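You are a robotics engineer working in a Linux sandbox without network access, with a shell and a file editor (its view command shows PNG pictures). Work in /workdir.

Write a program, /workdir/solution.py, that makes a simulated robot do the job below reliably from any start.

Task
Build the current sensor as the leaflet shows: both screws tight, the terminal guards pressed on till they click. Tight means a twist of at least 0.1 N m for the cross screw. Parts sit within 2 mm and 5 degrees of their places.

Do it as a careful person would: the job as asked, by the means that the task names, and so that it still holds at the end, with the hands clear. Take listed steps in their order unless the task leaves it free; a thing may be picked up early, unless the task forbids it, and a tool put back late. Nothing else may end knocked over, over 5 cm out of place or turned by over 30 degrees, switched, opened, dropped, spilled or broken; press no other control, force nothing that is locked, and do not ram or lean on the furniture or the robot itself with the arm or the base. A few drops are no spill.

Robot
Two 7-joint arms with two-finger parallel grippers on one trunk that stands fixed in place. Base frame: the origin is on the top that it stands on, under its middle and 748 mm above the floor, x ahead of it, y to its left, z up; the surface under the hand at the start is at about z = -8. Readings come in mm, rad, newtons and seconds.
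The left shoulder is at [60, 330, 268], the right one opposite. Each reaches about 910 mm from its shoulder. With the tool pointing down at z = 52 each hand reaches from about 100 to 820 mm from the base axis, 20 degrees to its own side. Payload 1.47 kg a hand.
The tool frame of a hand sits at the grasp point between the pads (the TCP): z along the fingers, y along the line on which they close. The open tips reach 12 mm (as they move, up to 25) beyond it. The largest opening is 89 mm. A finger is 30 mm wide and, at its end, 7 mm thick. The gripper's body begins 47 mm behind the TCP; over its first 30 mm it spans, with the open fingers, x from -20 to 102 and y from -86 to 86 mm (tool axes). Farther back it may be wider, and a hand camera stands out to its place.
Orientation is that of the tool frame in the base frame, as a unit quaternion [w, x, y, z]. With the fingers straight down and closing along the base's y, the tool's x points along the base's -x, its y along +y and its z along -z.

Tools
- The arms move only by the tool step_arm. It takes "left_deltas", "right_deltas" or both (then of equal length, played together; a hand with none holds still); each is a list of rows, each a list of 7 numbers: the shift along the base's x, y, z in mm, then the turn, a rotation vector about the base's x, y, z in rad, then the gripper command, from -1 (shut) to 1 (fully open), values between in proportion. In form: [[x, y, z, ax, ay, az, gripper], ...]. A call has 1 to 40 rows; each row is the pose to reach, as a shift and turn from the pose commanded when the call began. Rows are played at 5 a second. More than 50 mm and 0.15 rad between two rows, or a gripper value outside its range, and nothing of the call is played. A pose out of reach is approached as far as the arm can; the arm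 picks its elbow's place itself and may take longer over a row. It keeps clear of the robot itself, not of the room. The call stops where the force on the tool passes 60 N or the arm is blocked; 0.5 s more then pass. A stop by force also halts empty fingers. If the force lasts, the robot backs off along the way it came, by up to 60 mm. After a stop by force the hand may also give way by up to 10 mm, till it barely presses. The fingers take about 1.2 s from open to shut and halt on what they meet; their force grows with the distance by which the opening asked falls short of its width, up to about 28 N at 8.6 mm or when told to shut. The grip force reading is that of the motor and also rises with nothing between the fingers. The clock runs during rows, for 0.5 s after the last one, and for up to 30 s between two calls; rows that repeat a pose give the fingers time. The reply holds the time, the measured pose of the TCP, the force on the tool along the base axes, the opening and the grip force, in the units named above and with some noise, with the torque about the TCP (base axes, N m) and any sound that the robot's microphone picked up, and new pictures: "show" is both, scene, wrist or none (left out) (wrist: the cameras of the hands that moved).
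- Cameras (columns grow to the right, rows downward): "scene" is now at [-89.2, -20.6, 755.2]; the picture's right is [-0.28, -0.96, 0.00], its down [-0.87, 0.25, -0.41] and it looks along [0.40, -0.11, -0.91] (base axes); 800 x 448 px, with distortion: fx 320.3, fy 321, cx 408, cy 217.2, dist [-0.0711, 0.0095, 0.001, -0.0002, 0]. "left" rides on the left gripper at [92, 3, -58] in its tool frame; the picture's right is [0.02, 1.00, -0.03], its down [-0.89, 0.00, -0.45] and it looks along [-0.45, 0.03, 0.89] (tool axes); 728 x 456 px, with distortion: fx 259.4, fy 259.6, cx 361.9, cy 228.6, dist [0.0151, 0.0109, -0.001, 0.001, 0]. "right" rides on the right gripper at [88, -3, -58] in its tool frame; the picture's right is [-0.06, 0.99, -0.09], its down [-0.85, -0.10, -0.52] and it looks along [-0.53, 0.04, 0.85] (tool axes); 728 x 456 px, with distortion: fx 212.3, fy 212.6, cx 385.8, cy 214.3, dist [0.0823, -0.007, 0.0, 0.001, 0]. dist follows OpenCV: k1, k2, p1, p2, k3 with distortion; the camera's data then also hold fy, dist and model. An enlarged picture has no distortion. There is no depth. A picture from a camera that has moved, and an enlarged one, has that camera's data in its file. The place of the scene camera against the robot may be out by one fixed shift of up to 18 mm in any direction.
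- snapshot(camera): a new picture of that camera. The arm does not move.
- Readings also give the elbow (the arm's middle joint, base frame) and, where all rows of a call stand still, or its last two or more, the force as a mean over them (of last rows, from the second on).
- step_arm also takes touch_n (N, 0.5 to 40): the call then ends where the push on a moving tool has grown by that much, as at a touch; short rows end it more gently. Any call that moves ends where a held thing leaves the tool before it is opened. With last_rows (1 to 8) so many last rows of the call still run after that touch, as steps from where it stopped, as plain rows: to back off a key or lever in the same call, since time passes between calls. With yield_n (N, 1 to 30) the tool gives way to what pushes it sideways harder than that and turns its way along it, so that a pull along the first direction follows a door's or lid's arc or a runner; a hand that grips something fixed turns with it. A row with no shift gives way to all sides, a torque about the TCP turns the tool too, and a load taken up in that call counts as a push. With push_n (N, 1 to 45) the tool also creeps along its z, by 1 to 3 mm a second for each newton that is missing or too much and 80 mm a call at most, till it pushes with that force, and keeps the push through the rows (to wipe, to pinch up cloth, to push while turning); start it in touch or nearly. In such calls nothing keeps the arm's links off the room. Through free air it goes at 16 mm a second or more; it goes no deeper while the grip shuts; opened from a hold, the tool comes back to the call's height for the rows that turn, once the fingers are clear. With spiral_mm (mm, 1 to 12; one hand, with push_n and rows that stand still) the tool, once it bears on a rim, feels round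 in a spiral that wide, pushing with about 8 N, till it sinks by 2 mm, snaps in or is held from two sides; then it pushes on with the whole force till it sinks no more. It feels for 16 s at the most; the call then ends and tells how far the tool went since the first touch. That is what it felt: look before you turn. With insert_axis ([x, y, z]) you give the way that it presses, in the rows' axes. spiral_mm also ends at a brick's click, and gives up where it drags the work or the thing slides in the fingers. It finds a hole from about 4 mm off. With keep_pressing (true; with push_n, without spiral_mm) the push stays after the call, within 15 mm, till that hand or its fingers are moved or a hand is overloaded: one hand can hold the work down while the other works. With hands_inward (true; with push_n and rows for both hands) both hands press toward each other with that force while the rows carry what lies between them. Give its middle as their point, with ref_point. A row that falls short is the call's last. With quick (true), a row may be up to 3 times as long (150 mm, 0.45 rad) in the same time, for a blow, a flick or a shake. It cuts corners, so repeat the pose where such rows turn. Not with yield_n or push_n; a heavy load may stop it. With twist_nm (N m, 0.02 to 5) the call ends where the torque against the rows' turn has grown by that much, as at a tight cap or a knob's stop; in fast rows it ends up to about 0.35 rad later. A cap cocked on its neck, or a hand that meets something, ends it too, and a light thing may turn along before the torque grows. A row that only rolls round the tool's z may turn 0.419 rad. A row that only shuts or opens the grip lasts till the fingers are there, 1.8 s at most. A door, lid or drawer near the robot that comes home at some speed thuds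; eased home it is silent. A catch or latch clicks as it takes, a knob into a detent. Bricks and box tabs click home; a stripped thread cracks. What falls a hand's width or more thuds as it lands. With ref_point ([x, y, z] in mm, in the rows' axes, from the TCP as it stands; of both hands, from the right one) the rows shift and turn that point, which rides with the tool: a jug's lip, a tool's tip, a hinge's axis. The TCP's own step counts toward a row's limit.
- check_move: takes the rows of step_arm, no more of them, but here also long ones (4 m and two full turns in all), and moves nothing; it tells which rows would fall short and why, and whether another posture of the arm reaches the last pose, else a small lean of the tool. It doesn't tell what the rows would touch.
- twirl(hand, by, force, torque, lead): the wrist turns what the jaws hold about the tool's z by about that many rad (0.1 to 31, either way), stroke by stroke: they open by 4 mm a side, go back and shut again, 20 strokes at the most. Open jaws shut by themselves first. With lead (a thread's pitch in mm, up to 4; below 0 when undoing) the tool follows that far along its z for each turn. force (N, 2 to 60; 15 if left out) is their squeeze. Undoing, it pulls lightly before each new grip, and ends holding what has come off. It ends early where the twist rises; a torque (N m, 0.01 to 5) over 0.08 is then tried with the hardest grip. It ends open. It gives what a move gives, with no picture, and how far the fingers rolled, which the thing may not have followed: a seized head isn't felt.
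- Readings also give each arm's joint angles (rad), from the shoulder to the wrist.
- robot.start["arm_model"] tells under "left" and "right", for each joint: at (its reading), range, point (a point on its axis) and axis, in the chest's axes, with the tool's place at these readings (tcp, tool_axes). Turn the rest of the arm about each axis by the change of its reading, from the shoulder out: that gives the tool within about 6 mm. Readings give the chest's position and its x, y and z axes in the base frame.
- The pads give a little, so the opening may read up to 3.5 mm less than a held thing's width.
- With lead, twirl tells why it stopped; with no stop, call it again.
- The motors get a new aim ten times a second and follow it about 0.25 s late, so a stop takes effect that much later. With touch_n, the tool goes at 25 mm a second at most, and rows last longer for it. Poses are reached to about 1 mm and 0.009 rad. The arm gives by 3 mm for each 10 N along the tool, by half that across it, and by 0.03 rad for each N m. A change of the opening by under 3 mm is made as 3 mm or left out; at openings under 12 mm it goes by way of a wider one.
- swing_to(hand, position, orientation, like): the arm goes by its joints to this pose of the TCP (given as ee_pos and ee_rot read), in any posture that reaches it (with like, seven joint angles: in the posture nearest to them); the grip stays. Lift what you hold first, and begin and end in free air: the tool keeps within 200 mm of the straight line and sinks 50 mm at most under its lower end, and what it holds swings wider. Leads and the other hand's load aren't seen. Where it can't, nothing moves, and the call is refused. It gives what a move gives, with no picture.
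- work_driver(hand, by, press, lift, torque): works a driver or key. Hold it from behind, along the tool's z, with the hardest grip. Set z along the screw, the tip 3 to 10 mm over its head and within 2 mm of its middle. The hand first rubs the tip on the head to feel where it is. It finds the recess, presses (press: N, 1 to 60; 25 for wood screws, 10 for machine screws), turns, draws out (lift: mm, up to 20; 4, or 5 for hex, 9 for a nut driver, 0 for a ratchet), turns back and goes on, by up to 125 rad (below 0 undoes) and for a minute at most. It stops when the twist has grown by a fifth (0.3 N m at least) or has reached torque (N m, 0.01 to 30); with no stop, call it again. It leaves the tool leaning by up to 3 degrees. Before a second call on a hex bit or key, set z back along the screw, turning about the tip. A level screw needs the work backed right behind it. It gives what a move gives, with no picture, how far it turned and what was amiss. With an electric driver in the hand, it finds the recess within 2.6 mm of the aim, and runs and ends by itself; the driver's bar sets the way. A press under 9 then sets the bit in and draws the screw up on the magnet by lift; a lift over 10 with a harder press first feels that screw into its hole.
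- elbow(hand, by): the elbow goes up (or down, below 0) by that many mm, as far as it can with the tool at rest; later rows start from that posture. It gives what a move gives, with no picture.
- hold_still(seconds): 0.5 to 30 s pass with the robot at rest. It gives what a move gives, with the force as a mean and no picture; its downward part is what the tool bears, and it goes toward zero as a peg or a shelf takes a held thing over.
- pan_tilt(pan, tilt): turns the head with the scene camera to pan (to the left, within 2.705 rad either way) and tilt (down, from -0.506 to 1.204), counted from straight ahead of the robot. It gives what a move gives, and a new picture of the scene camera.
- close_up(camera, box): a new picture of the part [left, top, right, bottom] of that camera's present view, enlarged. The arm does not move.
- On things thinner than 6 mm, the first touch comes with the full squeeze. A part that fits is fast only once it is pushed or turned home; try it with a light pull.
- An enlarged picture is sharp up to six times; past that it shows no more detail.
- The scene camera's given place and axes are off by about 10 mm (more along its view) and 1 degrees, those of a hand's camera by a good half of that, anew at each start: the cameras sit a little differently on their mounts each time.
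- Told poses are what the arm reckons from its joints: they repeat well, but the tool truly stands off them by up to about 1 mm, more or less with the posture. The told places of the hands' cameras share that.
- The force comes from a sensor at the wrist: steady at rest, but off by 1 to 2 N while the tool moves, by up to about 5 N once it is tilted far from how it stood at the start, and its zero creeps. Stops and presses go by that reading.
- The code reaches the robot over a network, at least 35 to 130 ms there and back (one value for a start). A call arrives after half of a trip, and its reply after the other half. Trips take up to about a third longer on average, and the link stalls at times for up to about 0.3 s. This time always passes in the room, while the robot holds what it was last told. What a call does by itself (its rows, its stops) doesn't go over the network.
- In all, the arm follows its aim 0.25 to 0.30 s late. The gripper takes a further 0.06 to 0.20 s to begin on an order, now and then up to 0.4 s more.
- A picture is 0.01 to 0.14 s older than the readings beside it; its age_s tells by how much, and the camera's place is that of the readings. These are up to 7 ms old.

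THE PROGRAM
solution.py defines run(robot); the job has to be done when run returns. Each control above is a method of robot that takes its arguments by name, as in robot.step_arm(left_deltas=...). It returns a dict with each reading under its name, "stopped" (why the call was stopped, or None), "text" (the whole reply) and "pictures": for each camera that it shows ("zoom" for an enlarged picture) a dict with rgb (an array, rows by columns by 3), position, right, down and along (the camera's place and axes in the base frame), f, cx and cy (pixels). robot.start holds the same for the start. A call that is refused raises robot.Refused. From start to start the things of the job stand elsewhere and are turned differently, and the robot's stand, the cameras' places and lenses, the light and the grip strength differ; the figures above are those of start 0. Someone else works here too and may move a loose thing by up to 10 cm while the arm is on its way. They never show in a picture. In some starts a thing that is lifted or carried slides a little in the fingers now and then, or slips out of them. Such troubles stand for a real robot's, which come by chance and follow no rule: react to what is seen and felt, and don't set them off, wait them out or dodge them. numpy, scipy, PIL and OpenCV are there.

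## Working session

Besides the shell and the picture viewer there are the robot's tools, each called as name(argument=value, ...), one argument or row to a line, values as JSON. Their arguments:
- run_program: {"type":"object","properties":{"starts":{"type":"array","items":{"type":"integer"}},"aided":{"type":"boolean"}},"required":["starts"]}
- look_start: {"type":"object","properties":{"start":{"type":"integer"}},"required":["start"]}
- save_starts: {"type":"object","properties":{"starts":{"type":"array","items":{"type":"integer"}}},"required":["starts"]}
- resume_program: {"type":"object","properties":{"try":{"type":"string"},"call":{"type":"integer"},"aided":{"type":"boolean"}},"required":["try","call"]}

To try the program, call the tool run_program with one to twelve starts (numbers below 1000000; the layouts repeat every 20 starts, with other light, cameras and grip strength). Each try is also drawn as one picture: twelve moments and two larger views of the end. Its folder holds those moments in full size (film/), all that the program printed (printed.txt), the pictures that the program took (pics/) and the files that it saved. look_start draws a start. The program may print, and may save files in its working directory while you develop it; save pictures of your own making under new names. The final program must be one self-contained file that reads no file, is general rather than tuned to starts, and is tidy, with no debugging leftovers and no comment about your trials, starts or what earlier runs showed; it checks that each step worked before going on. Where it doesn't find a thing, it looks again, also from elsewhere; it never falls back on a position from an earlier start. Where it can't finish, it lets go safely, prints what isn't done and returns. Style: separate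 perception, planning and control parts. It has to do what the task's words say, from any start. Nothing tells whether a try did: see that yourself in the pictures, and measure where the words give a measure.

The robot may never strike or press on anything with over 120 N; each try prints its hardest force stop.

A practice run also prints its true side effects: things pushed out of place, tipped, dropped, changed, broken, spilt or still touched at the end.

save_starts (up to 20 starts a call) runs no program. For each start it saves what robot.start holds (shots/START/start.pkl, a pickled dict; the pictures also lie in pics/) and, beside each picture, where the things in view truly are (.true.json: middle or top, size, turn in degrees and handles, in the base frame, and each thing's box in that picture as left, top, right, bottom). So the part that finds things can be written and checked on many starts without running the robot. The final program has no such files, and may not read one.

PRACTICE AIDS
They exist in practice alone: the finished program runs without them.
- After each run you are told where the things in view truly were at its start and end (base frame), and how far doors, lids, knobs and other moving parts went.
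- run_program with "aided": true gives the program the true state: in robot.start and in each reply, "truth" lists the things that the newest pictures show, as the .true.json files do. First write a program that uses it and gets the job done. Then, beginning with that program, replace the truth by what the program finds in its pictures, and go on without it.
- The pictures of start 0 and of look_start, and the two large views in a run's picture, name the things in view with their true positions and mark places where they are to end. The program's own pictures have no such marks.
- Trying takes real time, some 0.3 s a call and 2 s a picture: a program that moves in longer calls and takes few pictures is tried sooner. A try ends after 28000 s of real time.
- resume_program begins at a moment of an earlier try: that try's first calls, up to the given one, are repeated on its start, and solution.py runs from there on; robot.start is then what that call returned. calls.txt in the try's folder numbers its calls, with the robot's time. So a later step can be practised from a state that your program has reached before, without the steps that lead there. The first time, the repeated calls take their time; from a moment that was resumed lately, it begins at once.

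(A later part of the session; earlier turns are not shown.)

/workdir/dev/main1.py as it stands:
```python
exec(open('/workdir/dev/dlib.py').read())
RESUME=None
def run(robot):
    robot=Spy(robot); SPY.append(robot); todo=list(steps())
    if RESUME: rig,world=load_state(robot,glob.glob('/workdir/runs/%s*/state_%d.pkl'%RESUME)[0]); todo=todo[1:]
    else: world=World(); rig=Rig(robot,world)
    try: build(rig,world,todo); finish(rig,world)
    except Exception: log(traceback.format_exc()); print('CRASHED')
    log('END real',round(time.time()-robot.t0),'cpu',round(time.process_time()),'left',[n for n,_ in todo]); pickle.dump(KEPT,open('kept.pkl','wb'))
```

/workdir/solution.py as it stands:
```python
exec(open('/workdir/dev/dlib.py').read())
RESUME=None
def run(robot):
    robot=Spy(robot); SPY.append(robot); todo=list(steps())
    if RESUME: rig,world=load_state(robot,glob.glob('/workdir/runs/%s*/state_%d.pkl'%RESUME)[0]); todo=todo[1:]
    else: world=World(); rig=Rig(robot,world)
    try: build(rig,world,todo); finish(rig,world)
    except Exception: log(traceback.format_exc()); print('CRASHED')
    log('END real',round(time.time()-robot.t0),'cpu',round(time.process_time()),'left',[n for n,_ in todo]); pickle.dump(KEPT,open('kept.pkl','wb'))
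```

```bash
cd /workdir && ls && ls src dev | head -120 && python3 dev/build.py && wc -l src/* && cat dev/res.sh && cat dev/build.py
```

```text
dev
pics
runs
shots
solution.py
src
src_v1
src_v3
start0
dev:
build.py
cal14.pkl
cal14b.pkl
cal14c.pkl
cl.py
dimfit.py
dlib.py
e1.py
e2.py
e3.py
e4.py
e5.py
e6.py
e7.py
e8.py
ed.py
ends.py
final_051.py
lg.sh
main1.py
mkset.py
mont.py
olib.py
res.sh
show.py
surveys.pkl
sv.py
t1.py
t10.py
t11.py
t12.py
t13.py
t14.py
t15.py
t16.py
t17.py
t18.py
t19.py
t2.py
t20.py
t21.py
t22.py
t23.py
t24.py
t25.py
t26.py
t27.py
t28.py
t29.py
t3.py
t30.py
t31.py
t32.py
t33.py
t4.py
t40.py
t41.py
t42.py
t43.py
t44.py
t45.py
t46.py
t47.py
t48.py
t49.py
t5.py
t6.py
t7.py
t8.py
t9.py
tr.sh
x1.py
x2.py
xlib.py

src:
00_head.py
10_geom.py
15_shape.py
16_models.py
17_kinds.py
18_world.py
20_picture.py
22_colour.py
24_calibrate.py
26_recognise.py
28_track.py
40_kinematics.py
42_ways.py
44_grasps.py
50_control.py
60_setup.py
64_handle.py
65_fit.py
66_drive.py
68_job.py
undefined [] unused [] []
3290 lines; long: 0
    14 src/00_head.py
    80 src/10_geom.py
   126 src/15_shape.py
   206 src/16_models.py
    60 src/17_kinds.py
   167 src/18_world.py
   299 src/20_picture.py
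    94 src/22_colour.py
   105 src/24_calibrate.py
   167 src/26_recognise.py
   194 src/28_track.py
    51 src/40_kinematics.py
   209 src/42_ways.py
   388 src/44_grasps.py
   305 src/50_control.py
    64 src/60_setup.py
   326 src/64_handle.py
   223 src/65_fit.py
   128 src/66_drive.py
    90 src/68_job.py
  3296 total
#!/bin/bash
# res.sh [RUN CALL] : installs the dev harness, for a resume or for a fresh run
cd /workdir; cp dev/main1.py solution.py
[ -n "$1" ] && sed -i "s/^RESUME=None/RESUME=('$1',$2)/" solution.py
grep ^RESUME solution.py
# build.py [install] : writes /tmp/final.py (and solution.py), and lints it
import glob,ast,builtins,sys,re,collections
parts=[''.join(l for l in open(f) if not l.rstrip().endswith('# DEV')).strip('\n') for f in sorted(glob.glob('/workdir/src/[0-9]*.py'))]
src='\n\n\n'.join(parts)+'\n'; open('/tmp/final.py','w').write(src)
tree=ast.parse(src); defined=set(dir(builtins)); loads=collections.Counter(); attrs=collections.Counter(); defs=[]; sets=set()
for n in ast.walk(tree):
    if isinstance(n,ast.Name): (loads.update([n.id]) if isinstance(n.ctx,ast.Load) else defined.add(n.id))
    if isinstance(n,ast.arg): defined.add(n.arg)
    if isinstance(n,(ast.FunctionDef,ast.ClassDef)): defined.add(n.name); defs.append(n.name)
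    if isinstance(n,ast.alias): defined.add(n.asname or n.name); defs.append(n.asname or n.name)
    if isinstance(n,ast.ExceptHandler) and n.name: defined.add(n.name)
    if isinstance(n,ast.Attribute): (attrs.update([n.attr]) if isinstance(n.ctx,ast.Load) else sets.add(n.attr))
top=[t.id for n in tree.body if isinstance(n,ast.Assign) for x in n.targets for t in ast.walk(x) if isinstance(t,ast.Name)]
print('undefined',[k for k in loads if k not in defined],'unused',[k for k in defs+top if not loads[k] and not attrs[k] and k not in('run','__init__')],[k for k in sets if not attrs[k]])
for f in ast.walk(tree):
    if isinstance(f,ast.FunctionDef):
        L={n.id for n in ast.walk(f) if isinstance(n,ast.Name) and isinstance(n.ctx,ast.Load)}
        S={n.id for n in ast.walk(f) if isinstance(n,ast.Name) and not isinstance(n.ctx,ast.Load)}|{a.arg for a in f.args.args}
        u=[k for k in S-L if k not in('_','self')]
        if u: print(' unused in',f.name,u)
print(len(src.split('\n')),'lines; long:',sum(len(l)>120 for l in src.split('\n')))
if 'install' in sys.argv: open('/workdir/solution.py','w').write(src)
```

```bash
cd /workdir; ls runs | tail -30; df -h . | tail -1
```

```text
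051_start237
063_start319
063_start324
063_start327
063_start334
063_start352
063_start368
063_start378
063_start405
063_start409
063_start437
063_start441
063_start494
064_start409
065_start319
065_start378
065_start405
065_start409
066_start409
066_start600
066_start601
066_start602
066_start603
066_start605
066_start607
066_start608
066_start611
066_start615
066_start618
066_start619
/dev/vda        252G   19G   63G  23% /
```

```bash
cd /workdir && cat src/65_fit.py src/66_drive.py src/68_job.py
```

```text
# ----------------------------------------------------------------------------------------------
# The job: fitting the parts
# ----------------------------------------------------------------------------------------------

NUDGES = [radius * rot(angle * EZ) @ EX for radius, angles in ((0, (0, 0)), (0.53, (0, 4, 2, 6)), (1, (1, 5, 3, 7)))
          for angle in np.multiply(angles, np.pi / 4)]


def is_seated(thing, T, world):
    """Whether a part at pose T is as good as on its seat."""
    seat = apply(world.base.pose @ thing.seat, thing.shape.box)
    gaps = cdist(apply(T, thing.shape.box), seat).min(1)
    upright = quarter_turns(thing, T[2, :3]) == 0
    return upright and norm(apply(T, thing.shape.box).mean(0) - seat.mean(0)) < 2.0 and gaps.max() < 3.5


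def has_shifted(arm):
    """Whether the load has swivelled too far in the fingers to be fitted or, if it is a screw, has slid."""
    shift, spin = difference(inverse(arm.hold.tool), arm.load_pose)
    if arm.load.kind is SCREW:
        return norm(shift) > 3.5 or norm(np.cross(spin, arm.load_pose[:3, 2])) > 0.15
    return norm(spin) > 0.3


def let_go(arm):
    """Opens the fingers and tells whether the part is gone; a guard that doesn't slide down is taken again."""
    thing = arm.load
    arm.release(3.2 if thing.kind is GUARD else 5)
    if thing.kind is GUARD:
        arm.grip(0)
        arm.load = thing if arm.gap > 5 else None
    return arm.load is None


def insert(arm, seat, stage, world):
    """Lowers the held part onto its seat; if it is stopped short, lifts it, looks and tries anew.

    The part is let go only where the guides hold it, or right over them.
    """
    thing, entry = arm.load, stage.entry * world.scale

    def target(nudge=(0, 0, 0)):
        return world.base.pose @ shifted(seat, nudge) @ inverse(arm.load_pose)

    def height():
        return arm.pose[2, 3] - target()[2, 3]

    def look():
        if measure_load(arm) < 0.3 or has_shifted(arm):
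            raise Trouble(f"the {thing.kind.name} has shifted in the fingers")
        measure_base(arm, world)

    top = max(apply(t.pose, t.shape.box)[:, 2].max() for t in [world.base, *world.fitted()])
    clear = top + 6 - apply(world.base.pose @ seat, thing.shape.box)[:, 2].min()
    arm.travel(shifted(target(), (clear + 10) * EZ), [target()])
    if thing.kind is not HOOD:
        look()
        creep(arm, target(), (clear, entry + 6))
    for nudge in np.multiply(NUDGES, stage.sweep):
        if thing.kind is HOOD:
            arm.travel(shifted(target(-65 * EY), (clear + 10) * EZ))
            look()
            arm.move(shifted(target(), clear * EZ), 20)
        else:
            look()
        creep(arm, target(nudge), (entry + 3, entry + 1, entry - 2, -1.5), touch=stage.touch)
        log('crept', difference(arm.pose, target())[0])  # DEV
        if 1.5 <= height() < entry / 2:
            arm.move(shifted(target(nudge), -5 * EZ), 1.0, touch_n=2 * stage.touch)
            log('pushed', difference(arm.pose, target())[0])  # DEV
        allowed = 2.4 if norm((arm.pose - target())[:2, 3]) < 0.45 else min(entry / 2, 2.4)
        if height() < allowed:
            measure_load(arm)
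            if -3 < height() < allowed + 0.6 and tilt(thing.pose @ inverse(seat)) * thing.radius < 2.5 and let_go(arm):
                return
        arm.shift(max((clear if thing.kind is HOOD else entry) + 5 - height(), 4) * EZ, 10)
    arm.planner.setbacks.append((3, target()))
    world.surveyed = False
    for below, number in underneath(stage, seat, world.scale):
        world.fitted_at(below.kind, below.seat(number, world.scale)).secured = False
    raise Trouble(f"the {thing.kind.name} does not go in")


def put_in(plan, stage, world):
    """Puts the held part on its seat and draws the hand back."""
    arm, thing, seat = plan.arm, plan.thing, inverse(world.base.pose) @ plan.place
    insert(arm, seat, stage, world)
    thing.seat = seat
    arm.shift(60 * EZ, 12)


def unseat(thing):
    thing.seat, thing.secured = None, False
    return Trouble(f"the {thing.kind.name} does not sit in its place")


def confirm(rig, thing, world):
    """Makes sure that a part has stayed on its seat."""
    arm = hover(rig, thing)
    arm.rest(1)
    measure_base(arm, world)
    picture = arm.camera.close_up(apply(thing.pose, thing.shape.box), 8)
    fit = fit_pose([picture], *thing.screen, (0.5, 0.5, 0.5, 0.02, 0.02, 0.02), 1.5, screens_round(world, thing))
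    keep([picture], 'seated', prior=thing.pose, fit=fit.pose, kind=thing.kind.name)  # DEV
    log('seated', round(fit.support, 2), *difference(thing.pose, fit.pose))  # DEV
    if fit.support < 0.55 or not is_seated(thing, fit.pose, world):
        if look_closely(arm, thing, world) < 0.4 or not is_seated(thing, thing.pose, world):
            raise unseat(thing)


def come_over(rig, world, tools, opening):
    """Brings the handier arm over one of these tool poses, given in the base's frame; gives the arm and that pose."""
    arm, tool = easiest(rig.planners, [world.base.pose @ T for T in tools])
    within_base = inverse(world.base.pose) @ tool
    arm.other.park()
    arm.grip(opening)
    arm.travel(shifted(tool, 40 * EZ), [tool])
    arm.rest(1)
    measure_base(arm, world)
    return arm, world.base.pose @ within_base


def confirm_screw(arm, screw, world):
    """Makes sure that a screw stands in its hole, and notes how high."""
    pictures = pictures_around(arm, screw, 10)
    fit, height = find_standing_screw(pictures, screw, world)
    keep(pictures, 'seated', fit=fit.pose, kind='screw')  # DEV
    log('seated', round(fit.support, 2), round(height, 1), fit.pose[:3, 3] - screw_hole(screw, world))  # DEV
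    if fit.support < 0.5 or norm((fit.pose[:3, 3] - screw_hole(screw, world))[:2]) > 3:
        seen = look_closely(arm, screw, world) > 0.45
        *aside, height = screw.pose[:3, 3] - screw_hole(screw, world)
        if not seen or norm(aside) > 7 or screw.pose[2, 2] < 0.95:
            raise unseat(screw)
    screw.seat = pose((*screw.seat[:2, 3], HOOD_TOP * world.scale + height))


def run_down(rig, screw, world):
    """Turns a screw that stands in its hole down with the fingers."""
    head = (*screw.seat[:2, 3], HOOD_TOP * world.scale + 2.8)
    tools = [Hold(tool_down(head, k * np.pi / 4), 20).tool for k in range(8)]
    confirm_screw(come_over(rig, world, tools, 20)[0], screw, world)
    arm, tool = come_over(rig, world, tools, 20)
    left, stopped = 36.0, "the fingers met something" if creep(arm, tool, (14, 6, 0), touch=3.0) else None
    while left > 3.5 and not stopped:
        reply = rig.call("twirl", hand=arm.side, by=min(left, 31), force=15, lead=0.25)
        left, stopped = left - max(reply["fingers rolled"], 5), reply["stopped"]
    arm.rest()
    arm.shift(40 * EZ, 12)
    arm.rest(1)
    measure_base(arm, world)
    confirm_screw(arm, screw, world)


def press_home(rig, guard, world):
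    """Presses a guard that sits on its studs with the shut fingers, harder and harder, till it clicks."""
    y, top = guard.seat[1, 3], (BAR_TOP + GUARD_HEIGHT) * world.scale
    guard.seat = pose((0, y, BAR_TOP * world.scale), guard.seat[:3, :3])
    for x in (0, -30, 30):
        tools = [Hold(tool_down((x, y + 1.5 * np.sign(y), top), yaw), 0).tool for yaw in (0, np.pi)]
        arm, tool = come_over(rig, world, tools, 0)
        met = creep(arm, tool, (14, 6, -3), touch=3.0)
        height = arm.pose[2, 3] - tool[2, 3]
        log('guard height', met, height)  # DEV
        for force in (14, 24, 34, 45) if met and height < 5 else ():
            if not clicked(rig):
                arm.play([arm.pose] * 12, push_n=force)
        log('guard pressed', rig.heard, arm.pose[2, 3] - tool[2, 3], arm.read('ft_force'))  # DEV
        arm.shift(50 * EZ, 12)
        if clicked(rig):
            return
        if not met or height >= 5:
            break
    raise unseat(guard)


def clicked(rig):
    return "snap" in rig.heard or "click" in rig.heard


def fit_part(rig, world, stage, number):
    """Brings a part to the stage's seat of this number, unless one sits there, and secures it."""
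    seat = stage.seat(number, world.scale)
    if not world.fitted_at(stage.kind, seat):
        for below in underneath(stage, seat, world.scale):
            fit_part(rig, world, *below)
        log('=====', stage.kind.name, 'call', SPY[0].n, 'real', round(time.time() - SPY[0].t0)); save_state(rig, world, SPY[0].n)  # DEV
        plan = fetch(rig, world, stage.kind, functools.partial(plan_fitting, seat=seat))
        rig.heard = ""
        put_in(plan, stage, world)
    thing = world.fitted_at(stage.kind, seat)
    if not thing.secured:
        {SCREW: run_down, GUARD: press_home}.get(stage.kind, confirm)(rig, thing, world)
        thing.secured = True


def gauge_hood(rig, world):
    """Measures how the screwed hood sits, so that it can stand for the base, which it hides."""
    hood = world.fitted(HOOD)[0]
    tools = [tool_down((0, 0, HOOD_TOP * world.scale + 40), yaw) for yaw in (0, np.pi)]
    arm, _ = come_over(rig, world, tools, FULL_GAP)
    pictures = pictures_around(arm, world.base, 6)
    keep(pictures, 'gauge', fit=world.base.pose, world=world_state(world))  # DEV
    hood.seat = find_hood_seat(pictures, hood, world)
    measure_base(arm, world)


def centre_sensor(rig, world):
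    """Slides the sensor by its hood back to where the base stood, if the work has moved it in the fixture."""
    width = np.ptp(world.shape(HOOD).bounds[:, 1])
    holds = [Hold(tool_down((0, 0, HOOD_TOP * world.scale - 7), yaw), width) for yaw in (0, np.pi)]
    for _ in range(4):
        arm, tool = come_over(rig, world, [hold.tool for hold in holds], width + 10)
        shift, spin = difference(world.base.pose, world.base_home)
        log('off centre', shift, spin)  # DEV
        if norm(shift[:2]) < 1.1 and norm(spin) < 0.02:
            return
        if not creep(arm, tool, (14, 4, 0)):
            arm.grip(0)
            home = shifted(world.base_home, -shift[2] * EZ)
            creep(arm, home @ inverse(world.base.pose) @ arm.pose, (0, 0, 0), touch=12.0)
            world.move_base(home)
            arm.grip(width + 10)
        arm.shift(40 * EZ, 12)
# ----------------------------------------------------------------------------------------------
# The job: tightening the screws with the screwdriver
# ----------------------------------------------------------------------------------------------

TWIST, STROKE = 0.22, 2.6


def holds_from_behind(arm):
    return arm.load is not None and arm.load.kind is DRIVER and abs(arm.hold.tool[2, 2]) > 0.9


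def hand_over(giver):
    """Passes the screwdriver to the other hand: from a hold across it to one from behind, or back."""
    taker, driver, scale = giver.other, giver.load, giver.world.scale
    back = holds_from_behind(giver)
    side = (giver if back else taker).planner.side
    hold = nose_holds(scale)[0] if back else rear_hold(scale, side)
    plan = Plan(taker, driver, hold, hold.width + 18)
    taker.park()
    giver.travel(meeting_pose(side) @ inverse(giver.load_pose))
    taker.grip(plan.opening)
    taker.travel(backed(meeting_pose(side) @ hold.tool, 100))
    for _ in range(3):
        measure_load(giver, [taker.camera], (0, -0.3, 0.3))
        shift, spin = difference(driver.pose, meeting_pose(side))
        if norm(shift) < 6 and norm(spin) < 0.06:
            break
        giver.move(meeting_pose(side) @ inverse(giver.load_pose), touch_n=5)
        driver.pose = giver.pose @ giver.load_pose
    grasp(plan)
    giver.release(18)
    giver.move(backed(giver.pose, 100))
    giver.park()


def watching_pose(helper, point, world):
    """An easy pose from which the helper's camera sees the point from the side, askew to the base; and that side."""
    planner = helper.lone_planner
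    yaws = heading(world.base.pose) + np.add.outer(np.arange(4) * QUARTER, (0.55, 1.0)).ravel()
    views = [(helper.view(point, yaw, 1.05, 250), yaw) for yaw in yaws if np.sin(yaw) * planner.side > 0.55]
    return min(views, key=lambda view: planner.effort(view[0], 0) + 99 * (planner.hand_room(view[0])[0] < 15))


def held_tip(arm):
    """The point of the held screwdriver in the tool frame."""
    return apply(arm.load_pose, arm.load.shape.bounds[0, 2] * EZ)


def measure_tip(arm, screw, world):
    """Finds tip and screw with both hands' cameras; gives the way from the tip to the head, and the head's height."""
    arm.rest(1)
    guess, head = apply(arm.pose, held_tip(arm)), apply(screw.pose, HEAD_HEIGHT * EZ)
    pictures = [arm.other.camera.close_up([head, guess + 15 * EZ], 20),
                arm.camera.close_up([head, guess + 50 * EZ], 16)]
    tip = find_tip(pictures, guess, arm.pose, world.scale)
    seen, height = find_screw(pictures, screw, world, tip.pose)
    way = apply(seen.pose, HEAD_HEIGHT * world.scale * EZ) - tip.pose[:3, 3]
    keep(pictures, 'tip', fit=seen.pose, kind='screw', more=[('tip', tip.pose)])  # DEV
    log('tip', round(tip.support, 2), (inverse(arm.pose) @ tip.pose)[:3, 3], 'screw', round(seen.support, 2), round(height, 1), 'way', way)  # DEV
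    if min(tip.support, seen.support) < 0.35:
        raise Trouble("the tip of the screwdriver is not to be seen at the screw")
    point = apply(inverse(arm.pose), tip.pose[:3, 3])
    arm.load_pose = turn(np.cross(unit(held_tip(arm)), unit(point))) @ arm.load_pose
    arm.load_pose = shifted(arm.load_pose, point - held_tip(arm))
    screw.pose = seen.pose
    return way, height


def stroke(arm, screw, world):
    """Sets the bit into the screw's head and turns it once under pressure; tells whether the screw is tight."""
    for _ in range(4):
        way, _ = measure_tip(arm, screw, world)
        if norm(way[:2]) < 0.9 and way[2] > -7:
            break
        arm.shift(way + 4.5 * EZ, touch_n=3)
    arm.shift(-12 * EZ, touch_n=3)
    angles = [0, 0, 0, 0, *np.linspace(0, STROKE, 30), STROKE - 0.08, STROKE - 0.08]
    poses = [swung(arm.pose, apply(arm.pose, held_tip(arm)), -angle * EZ) for angle in angles]
    if "torque" not in (arm.play(poses, push_n=10, twist_nm=TWIST) or ""):
        return False
    arm.shift(6 * EZ)
    way, height = measure_tip(arm, screw, world)
    return norm(way[:2]) < 3.5 and height < 2.5


def drive(arm, screw, world):
    """Turns a screw with the screwdriver till it is tight, while the other hand's camera watches."""
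    def above(height, angle=0.0):
        place = screw.pose[:3, 3] + (HEAD_HEIGHT + height + norm(held_tip(arm))) * EZ
        return tool_down(place, yaw - angle) @ turn(np.cross(unit(held_tip(arm)), EZ))

    helper = arm.other
    helper.park()
    view, yaw = watching_pose(helper, screw.pose[:3, 3], world)
    yaw -= min((-QUARTER, QUARTER), key=lambda angle: arm.planner.effort(above(0, angle + STROKE / 2), 35))
    arm.travel(above(35), [above(0), above(0, STROKE)])
    arm.rest(1)
    measure_base(arm, world)
    helper.grip(FULL_GAP)
    helper.travel(view)
    for _ in range(24):
        creep(arm, above(0), (20, 14), touch=3.0)
        screw.tight = stroke(arm, screw, world)
        arm.shift(28 * EZ, 12)
        if screw.tight:
            return
    raise Trouble("a screw does not get tight")


def tighten_screws(rig, world):
    log('===== tighten', 'call', SPY[0].n, 'real', round(time.time() - SPY[0].t0)); save_state(rig, world, SPY[0].n)  # DEV
    slack = [screw for screw in world.fitted(SCREW) if not screw.tight]
    if slack:
        efforts = {planner.side: max(driving_effort(planner, screw) for screw in slack)
                   for planner in rig.planners.values()}
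        giver = fetch(rig, world, DRIVER, functools.partial(plan_handing, efforts=efforts)).arm
        hand_over(giver)
        for screw in slack:
            drive(giver.other, screw, world)


def return_driver(rig, world):
    """Makes sure that the screwdriver lies where it was taken from."""
    survey(rig, world)
    driver, home = locate(rig, world, DRIVER)[0], Thing(DRIVER, world.shape(DRIVER), world.homes[DRIVER])
    log('driver off by', driver.centre - home.centre, bearing(driver) - bearing(home))  # DEV
    if norm(driver.centre - home.centre) > 25 or abs(wrap(bearing(driver) - bearing(home))) > 0.25:
        lay_down(fetch(rig, world, DRIVER, plan_returning).arm, world, home.pose)
# ----------------------------------------------------------------------------------------------
# The job as a whole
# ----------------------------------------------------------------------------------------------

def prepare(rig, world):
    """Finds the fixture and calibrates the cameras on it."""
    rig.turn_head(0.0, 1.15)
    world.fixture.pose = world.base.pose = pose((350, 0, world.table + PLATE_THICKNESS), rot(-QUARTER * EZ))
    for arm in sorted(rig.arms, key=lambda a: -abs(a.pose[1, 3])):
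        arm.park()
    T = find_fixture(overview(rig), world, (100, -550), (700, 550), np.radians(np.arange(-180, 0, 4)), 3)
    if T is None:
        raise Trouble("the fixture is not to be seen")
    world.fixture.pose = world.base.pose = T
    for arm in rig.arms:
        calibrate_hand(arm, world)
        arm.park()
    calibrate_scene(rig.scene, world)
    world.base_home = world.base.pose


def free_hands(rig, world):
    """Lays down whatever the hands hold."""
    for arm in filter(holds_from_behind, rig.arms):
        hand_over(arm)
    for arm in rig.arms:
        if arm.load:
            lay_down(arm, world, world.homes[DRIVER] if arm.load.kind is DRIVER else None)


def persist(step, rig, world, tries=30):
    """Does a step with free hands, and does it anew after trouble or after a picture that made no sense."""
    for _ in range(tries):
        try:
            free_hands(rig, world)
            step(rig, world)
            return
        except (Trouble, ValueError, cv2.error) as trouble:
            log('TROUBLE', repr(trouble), [f.name for f in traceback.extract_tb(trouble.__traceback__)][1:], 'call', SPY[0].n)  # DEV
            reason = str(trouble)
            if isinstance(trouble, Lost) and all(arm.load is not trouble.thing for arm in rig.arms):
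                world.forget(trouble.thing)
    raise Trouble(reason)


def clear_hands(rig, _):
    for arm in rig.arms:
        arm.park()


def steps():
    """The steps of the job in their order, each with its name."""
    yield "finding the base", prepare
    for stage in STAGES:
        for number in range(stage.kind.count):
            yield f"{stage.kind.name} {number + 1}", functools.partial(fit_part, stage=stage, number=number)
        if stage.kind is SCREW:
            yield "tightening the screws", tighten_screws
            yield "putting the screwdriver back", return_driver
            yield "measuring the hood", gauge_hood
    yield "centring the sensor in the fixture", centre_sensor


def build(rig, world, to_do):
    try:
        while to_do:
            persist(to_do[0][1], rig, world)
            del to_do[0]
        print("The current sensor is built.")
    except Trouble as trouble:
        print(f"Gave up because {trouble}. Not done: {', '.join(name for name, _ in to_do)}.")


def finish(rig, world):
    """Leaves the hands empty and clear; a load for which there is no better place is set straight down."""
    try:
        persist(clear_hands, rig, world)
    except Trouble as trouble:
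        print(f"The hands could not be parked: {trouble}.")
        for arm in rig.arms:
            with contextlib.suppress(Trouble):
                if arm.load:
                    set_down(arm, shifted(arm.pose, (world.table - arm.pose[2, 3]) * EZ))


def run(robot):
    world = World()
    rig = Rig(robot, world)
    build(rig, world, list(steps()))
    finish(rig, world)
```

```bash
cd /workdir && cat src/64_handle.py; cat dev/main1.py
```

```text
# ----------------------------------------------------------------------------------------------
# The job: finding, taking and laying down
# ----------------------------------------------------------------------------------------------

def survey(rig, world):
    """Finds the loose things with the scene camera; those that it can't see stay as they were."""
    for arm in sorted(rig.arms, key=lambda a: -a.pose[2, 3]):
        arm.park()
    view = PlanView(overview(rig), (-80, -660), (700, 660), world.table + 7, 2.0)
    keep([view.picture], 'survey')  # DEV
    world.backdrop = find_backdrop(view, world)
    found = recognise(view, world, [kind for kind in KINDS if len(world.fitted(kind)) < kind.count])
    world.things = [t for t in world.things if world.on_fixture(t.centre) or not in_sight(view.picture, t.centre)]
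    world.take_note(found)
    view.blank(*[thing for thing in found if thing.trust > SURE])
    world.backdrop = find_backdrop(view, world)
    world.surveyed = True
    log('survey', *[f'\n   {t.kind.name} {t.trust:.2f} {t.centre.round()} {np.degrees(tilt(t.pose)):.0f}' for t in world.things[2:] if t.seat is None])  # DEV


def search(rig, world, kind):
    """Looks for a thing with the hands' cameras, from one place after the other."""
    for (x, y), arm in itertools.product(((150, 480), (120, 120), (450, 450), (420, 130)), rig.arms):
        middle = np.array([x, y * arm.planner.side, world.table])
        try:
            arm.other.park()
            arm.grip(FULL_GAP)
            arm.travel(arm.view(middle, 0.0, 0.4 if x < 300 else 0.0, 360))
        except Unreachable:
            continue
        arm.rest(1)
        grid = middle + box_corners(*[np.arange(-180, 181, 20)] * 2, [0])
        view = PlanView(arm.camera.mosaic(grid, 4.0), middle[:2] - 200, middle[:2] + 200, world.table + 7, 2.0)
        keep([view.picture], 'search')  # DEV
        view.blank(*[t for t in world.things if t.trust > SURE])
        found = recognise(view, world, [kind])
        log('search', middle, [(t.centre.round(), round(t.trust, 2)) for t in found])  # DEV
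        world.take_note([t for t in found if t.trust > 0.45])
        if world.loose(kind):
            return


def search_sensor(rig, world, kind, poses):
    """Looks for a thing that may have fallen on the sensor, round one of these poses after the other."""
    for T in poses:
        thing = Thing(kind, world.shape(kind), T)
        thing.pose = shifted(T, (world.base.centre - thing.centre) * EZ)
        seen = look_closely(hover(rig, thing), thing, world, 40) > 0.62
        if seen and all(norm(thing.centre - t.centre) > 4 for t in world.fitted(kind)):
            world.take_note([thing])
            return


def locate(rig, world, kind):
    """The loose things of a kind; if none is known, they are looked for."""
    if not world.surveyed:
        survey(rig, world)
    while world.strays:
        stray = world.strays.pop()
        if sum(t.kind is stray.kind and t.trust > SURE for t in world.things) < stray.kind.count:
            search_sensor(rig, world, stray.kind, [stray.pose])
    if not world.loose(kind):
        search(rig, world, kind)
    if not world.loose(kind):
        places = box_corners((0, -70, 70), (-35, 35), [0])
        search_sensor(rig, world, kind, [world.base.pose @ pose(place) for place in places])
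    if not world.loose(kind):
        world.surveyed, world.empty_spots = False, []
        raise Trouble(f"no {kind.name} is to be seen")
    return world.loose(kind)


def ruled_out(world, thing, how):
    world.empty_spots.append((thing.kind, thing.centre))
    return Lost(thing, how)


def hover(rig, thing):
    """Brings a hand's camera over a thing, unless one is there; gives that arm."""
    for arm in rig.arms:
        if norm((arm.pose[:3, 3] - thing.centre)[:2]) < thing.radius + 15 and arm.pose[2, 2] < -0.8:
            return arm
    views = [(planner.effort(T, 0) + rig.random.uniform(0, 1), arm, T) for arm, planner in rig.planners.items()
             for T in (arm.view(thing.centre, yaw, 0.45, 160 + thing.radius) for yaw in np.arange(8) * np.pi / 4)
             if planner.hand_room(T)[0] > 15]
    if not views:
        raise ruled_out(rig.world, thing, "lies where no camera gets near")
    _, arm, T = min(views, key=first)
    arm.other.park()
    arm.travel(T)
    return arm


def pictures_around(arm, thing, margin):
    """Close-ups of a thing from where the hand is and from two places beside that."""
    here, box = arm.pose, apply(thing.pose, thing.shape.box)
    pictures, side = [arm.camera.close_up(box, margin)], unit(here[:3, 1] * (1, 1, 0))
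    for way in (side, -side, np.cross(side, EZ), np.cross(EZ, side)):
        planner, poses = arm.planner, blend(arm.pose, shifted(here, 45 * way + 5 * EZ), 46)
        if len(pictures) < 3 and planner.hand_room(poses).min() > 12 and planner.follow(arm.joints, poses) is not None:
            arm.play(poses)
            arm.rest(1)
            pictures.append(arm.camera.close_up(box, margin))
    return pictures


def measure_base(arm, world):
    picture = arm.camera.close_up(apply(world.base.pose, world.base.shape.box), 6)
    fit = find_base_again(picture, world)
    keep([picture], 'base', tool=arm.pose, prior=world.base.pose, fit=fit.pose)  # DEV
    log('base', round(fit.support, 2), difference(world.base.pose, fit.pose)[0], round(1e3 * difference(world.base.pose, fit.pose)[1][2]))  # DEV
    if fit.support > 0.4:
        world.move_base(pose(fit.pose[:3, 3], rot(heading(fit.pose) * EZ)))


def look_closely(arm, thing, world, reach=15):
    """Measures a resting thing and its neighbours; gives the share of its edges that the pictures confirm."""
    arm.rest(1)
    if world.on_fixture(thing.centre):
        measure_base(arm, world)
    neighbours = world.near(thing.centre, thing.radius + 45, [thing, world.fixture, world.base, *world.fitted()])
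    wide = arm.camera.close_up(apply(thing.pose, thing.shape.box), 55) if neighbours else None
    for other in neighbours:
        if share_in_view(wide, other) > 0.4:
            fit = find_again(wide, other, 7)
            log('neighbour', other.kind.name, round(fit.support, 2), difference(other.pose, fit.pose)[0])  # DEV
            if fit.support > 0.45:
                other.pose = settled(other.kind, other.shape, unrolled(other.kind, fit.pose), world.table, wide.eye)
    pictures = pictures_around(arm, thing, reach + 5)
    fit = find_resting(pictures, thing, world, reach)
    log('look', thing.kind.name, round(fit.support, 2), fit.pose[:3, 3], difference(thing.pose, fit.pose)[0], round(np.degrees(tilt(fit.pose))), 'views', len(pictures))  # DEV
    keep(pictures, 'look', fit=fit.pose, kind=thing.kind.name, prior=thing.pose, reach=reach, world=world_state(world))  # DEV
    if fit.support > 0.45:
        thing.pose, thing.trust, thing.measured = fit.pose, fit.support, True
    return fit.support


def make_sure_of(arm, thing, world):
    if look_closely(arm, thing, world) <= 0.45:
        raise ruled_out(world, thing, "is not where it seemed to be")


def creep(arm, target, heights, direction=EZ, touch=5.0):
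    """Nears the target in stages, making up for the arm's lag at each; tells whether it met something."""
    return any(arm.move(shifted(target, height * direction), touch_n=touch) for height in heights)


def seize(plan, world, planning):
    """Gets hold of a thing; gives the plan as it stands after a close look, or None if there is none then."""
    arm, thing = plan.arm, plan.thing
    arm.grip(plan.opening)
    arm.travel(backed(plan.tool, min(standoff(world, plan.tool, plan.opening, thing), 50 + thing.radius)), plan.way)
    make_sure_of(arm, thing, world)
    plan = None if burdens(world, thing) else planning({arm: arm.planner}, world, thing)
    if plan is None:
        return None
    log('plan', arm.side, round(plan.cost, 1), 'hold', plan.hold.tool[:3, 3], plan.hold.tool[:3, 2], 'open', round(plan.opening - plan.hold.width), 'to', plan.place[:3, 3], plan.place[2, :3], len(plan.way))  # DEV
    arm.grip(plan.opening)
    arm.travel(backed(plan.tool, 35), plan.way)
    arm.rest(1)
    picture = arm.camera.close_up(apply(thing.pose, thing.shape.box), 6)
    fit = fit_pose([picture], *thing.screen, (1, 1, 0, 0, 0, 0.02), 1.5, screens_round(world, thing))
    keep([picture], 'near', fit=fit.pose, kind=thing.kind.name)  # DEV
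    log('check', round(fit.support, 2), difference(thing.pose, fit.pose)[0])  # DEV
    if fit.support < 0.6 * thing.trust:
        raise Lost(thing, "has been moved")
    thing.pose = fit.pose
    world.homes.setdefault(thing.kind, thing.pose)
    grasp(plan)
    return plan


def take(plan, world, planning):
    """Picks a thing up; gives the plan that was followed, or None if the hand is empty after all."""
    arm = plan.arm
    arm.other.park()
    plan = seize(plan, world, planning)
    if plan is None:
        return None
    hangers = [(thing, inverse(plan.thing.pose) @ thing.pose) for thing in wedged_onto(world, plan.thing)]
    arm.move(arm.planner.raised(arm.pose), 10)
    return pull_off(arm, *hangers[0], world) if hangers else plan


def draw_steadily(arm, direction, length=90.0, pull=16.0):
    """Moves the hand in a direction, only as fast as what it holds gives way to a moderate pull."""
    start, idle = arm.pose, arm.read("ft_force")
    for _ in range(120):
        if (arm.pose - start)[:3, 3] @ direction > length:
            return
        if (idle - arm.read("ft_force")) @ direction > pull:
            arm.rig.call("hold_still", seconds=30)
        else:
            arm.shift(3 * direction)
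    arm.release(18)
    arm.move(backed(arm.pose, 60))
    raise Trouble("two parts do not come apart")


def pull_off(holder, thing, T, world):
    """Draws a thing that sticks in the holder's load at pose T off it with the other hand, and lays both down."""
    puller, load, world.surveyed = holder.other, holder.load, False
    shape, load.shape = load.shape, load.shape.joined(thing.shape, T)
    try:
        holder.travel(presenting_pose(holder.planner, apply(holder.load_pose, T[:3, 3])))
    finally:
        load.shape, load.pose = shape, holder.pose @ holder.load_pose
    thing.pose = load.pose @ T
    plan = plan_moving({puller: puller.planner}, world, thing)
    if plan and seize(plan, world, plan_moving):
        draw_steadily(puller, unit((puller.pose - holder.pose)[:3, 3] * (1, 1, 0)))
        lay_down(puller, world)
    lay_down(holder, world)


def grasp(plan):
    """Brings the open fingers round the thing and shuts them."""
    arm, thing = plan.arm, plan.thing
    creep(arm, plan.tool, (16, 6, 2, 0), -plan.tool[:3, 2])
    log('at grasp', difference(arm.pose, plan.tool)[0])  # DEV
    if norm(difference(arm.pose, plan.tool)[0]) < 2.5:
        arm.grip(0)
    if not max(plan.hold.width - 3.5, 1.5) < arm.gap < plan.hold.width + 2.5:
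        arm.planner.setbacks.append((3, plan.tool))
        arm.grip(plan.opening)
        arm.move(backed(arm.pose, 40))
        raise Lost(thing, "did not come between the fingers")
    arm.load, arm.hold, arm.load_pose = thing, plan.hold, squeezed(inverse(arm.pose) @ thing.pose, plan.hold)


def squeezed(T, hold):
    """The pose in the tool frame that a thing takes when the pads have centred it and turned it square."""
    grip = T @ hold.tool
    square = rot(np.cross(grip[:3, 1], EY)) @ grip[:3, :3]
    return pose(grip[:3, 3] * (1, 0, 1), square) @ inverse(hold.tool)


def measure_load(arm, cameras=(), swivels=()):
    """Finds how the load sits between the fingers now; gives the share of its edges that the pictures confirm.

    The search begins at its last pose, and also at the pose in which it was taken, swivelled by the given angles.
    """
    arm.rest(1)
    thing = arm.load
    thing.pose = arm.pose @ arm.load_pose
    pictures = [camera.close_up(apply(thing.pose, thing.shape.box), 8) for camera in (arm.camera, *cameras)]
    guesses = [thing.pose] + [arm.pose @ turn(angle * EY) @ inverse(arm.hold.tool) for angle in swivels]
    fit = best_supported(find_in_hand(pictures, Thing(thing.kind, thing.shape, T), arm.pose) for T in guesses)
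    keep(pictures, 'held', tool=arm.pose, prior=thing.pose, fit=fit.pose, kind=thing.kind.name)  # DEV
    log('held', round(fit.support, 2), difference(arm.load_pose, inverse(arm.pose) @ fit.pose)[0], (1e3 * difference(arm.load_pose, inverse(arm.pose) @ fit.pose)[1]).round(), 'at', (inverse(arm.pose) @ fit.pose)[:3, 3])  # DEV
    if fit.support > 0.4:
        thing.pose, arm.load_pose = fit.pose, inverse(arm.pose) @ fit.pose
    return fit.support


def set_down(arm, tool):
    """Lowers the load toward this tool pose till it bears on something, and lets go."""
    creep(arm, tool, (14, 4, -4), touch=3.0)
    log('laid down', arm.load.kind.name, tool[:3, 3], difference(arm.pose, tool)[0])  # DEV
    thing = arm.load
    arm.release(10)
    arm.move(shifted(backed(arm.pose, 35), 10 * EZ), 15)
    thing.pose = levelled(thing.kind, thing.shape, thing.pose, arm.world.table)


def lay_down(arm, world, place=None):
    """Lays the load on the table, at the given pose or else on a free patch."""
    arm.other.park()
    arm.load.pose = arm.pose @ arm.load_pose
    places = [T for _, T in sorted(free_places(world, arm.load, arm.hold), key=first)]
    tools = [T @ arm.hold.tool for T in [place, *places] if T is not None]
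    tools = [T for T in tools if arm.planner.effort(T, LIFT) < np.inf]
    if not tools:
        raise Unreachable(f"there is no place for the {arm.load.kind.name}")
    tool = next((T for T in tools if arm.ways(shifted(T, LIFT * EZ), [T])), tools[0])
    arm.travel(shifted(tool, LIFT * EZ), [tool])
    set_down(arm, tool)


def push(plan, world):
    """Pushes a thing to the plan's place with the shut fingers."""
    arm, end = plan.arm, plan.place @ plan.hold.tool
    log('push', plan.thing.kind.name, plan.tool[:3, 3], end[:3, 3], plan.tool[:3, 0])  # DEV
    arm.other.park()
    arm.grip(0)
    arm.travel(backed(plan.tool, 50), [plan.tool, end])
    world.surveyed = plan.thing.measured = False
    arm.planner.setbacks.append((3, plan.tool))
    if not creep(arm, plan.tool, (16, 4, 0), touch=3.0) and not arm.move(end, 5, touch_n=8):
        plan.thing.pose = plan.place
    arm.shift(50 * EZ, 12)


def make_way(rig, world, things):
    """Lays one of the things, or a part that lies on or next to it, on a free patch; failing that, pushes it out."""
    on_top = [t for thing in things for t in burdens(world, thing)]
    doubtful = [thing for thing in on_top if not thing.measured]
    for thing in [] if doubtful else on_top + things + parts_round(world, things):
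        plan = None if burdens(world, thing) else plan_moving(rig.planners, world, thing)
        log('make way', thing.kind and thing.kind.name, thing.centre, plan and plan.cost)  # DEV
        if plan:
            if plan := take(plan, world, plan_moving):
                lay_down(plan.arm, world, plan.place)
            return
    thing = (doubtful + things)[0]
    if thing.measured and (plan := plan_pushing(rig.planners, world, thing)):
        push(plan, world)
    else:
        make_sure_of(hover(rig, thing), thing, world)


def fetch(rig, world, kind, planning):
    """Takes a thing of this kind in hand, first one that lies on the sensor; gives the plan that was followed."""
    for _ in range(8):
        things = locate(rig, world, kind)
        things = [t for t in things if world.on_fixture(t.centre)] or things
        plans = [planning(rig.planners, world, thing) for thing in things if not burdens(world, thing)]
        log('plans', [p and (p.arm.side, round(float(p.cost), 1), p.thing.centre.round().tolist()) for p in plans], 'cpu', round(time.process_time()))  # DEV
        plan = cheapest(p for p in plans if p and p.thing.trust > SURE) or cheapest(plans)
        if plan is None:
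            make_way(rig, world, things)
        elif plan := take(plan, world, planning):
            return plan
    for planner in rig.planners.values():
        planner.setbacks.clear()
    raise ruled_out(world, things[0], "lies where no hand gets at it")
exec(open('/workdir/dev/dlib.py').read())
RESUME=None
def run(robot):
    robot=Spy(robot); SPY.append(robot); todo=list(steps())
    if RESUME: rig,world=load_state(robot,glob.glob('/workdir/runs/%s*/state_%d.pkl'%RESUME)[0]); todo=todo[1:]
    else: world=World(); rig=Rig(robot,world)
    try: build(rig,world,todo); finish(rig,world)
    except Exception: log(traceback.format_exc()); print('CRASHED')
    log('END real',round(time.time()-robot.t0),'cpu',round(time.process_time()),'left',[n for n,_ in todo]); pickle.dump(KEPT,open('kept.pkl','wb'))
```

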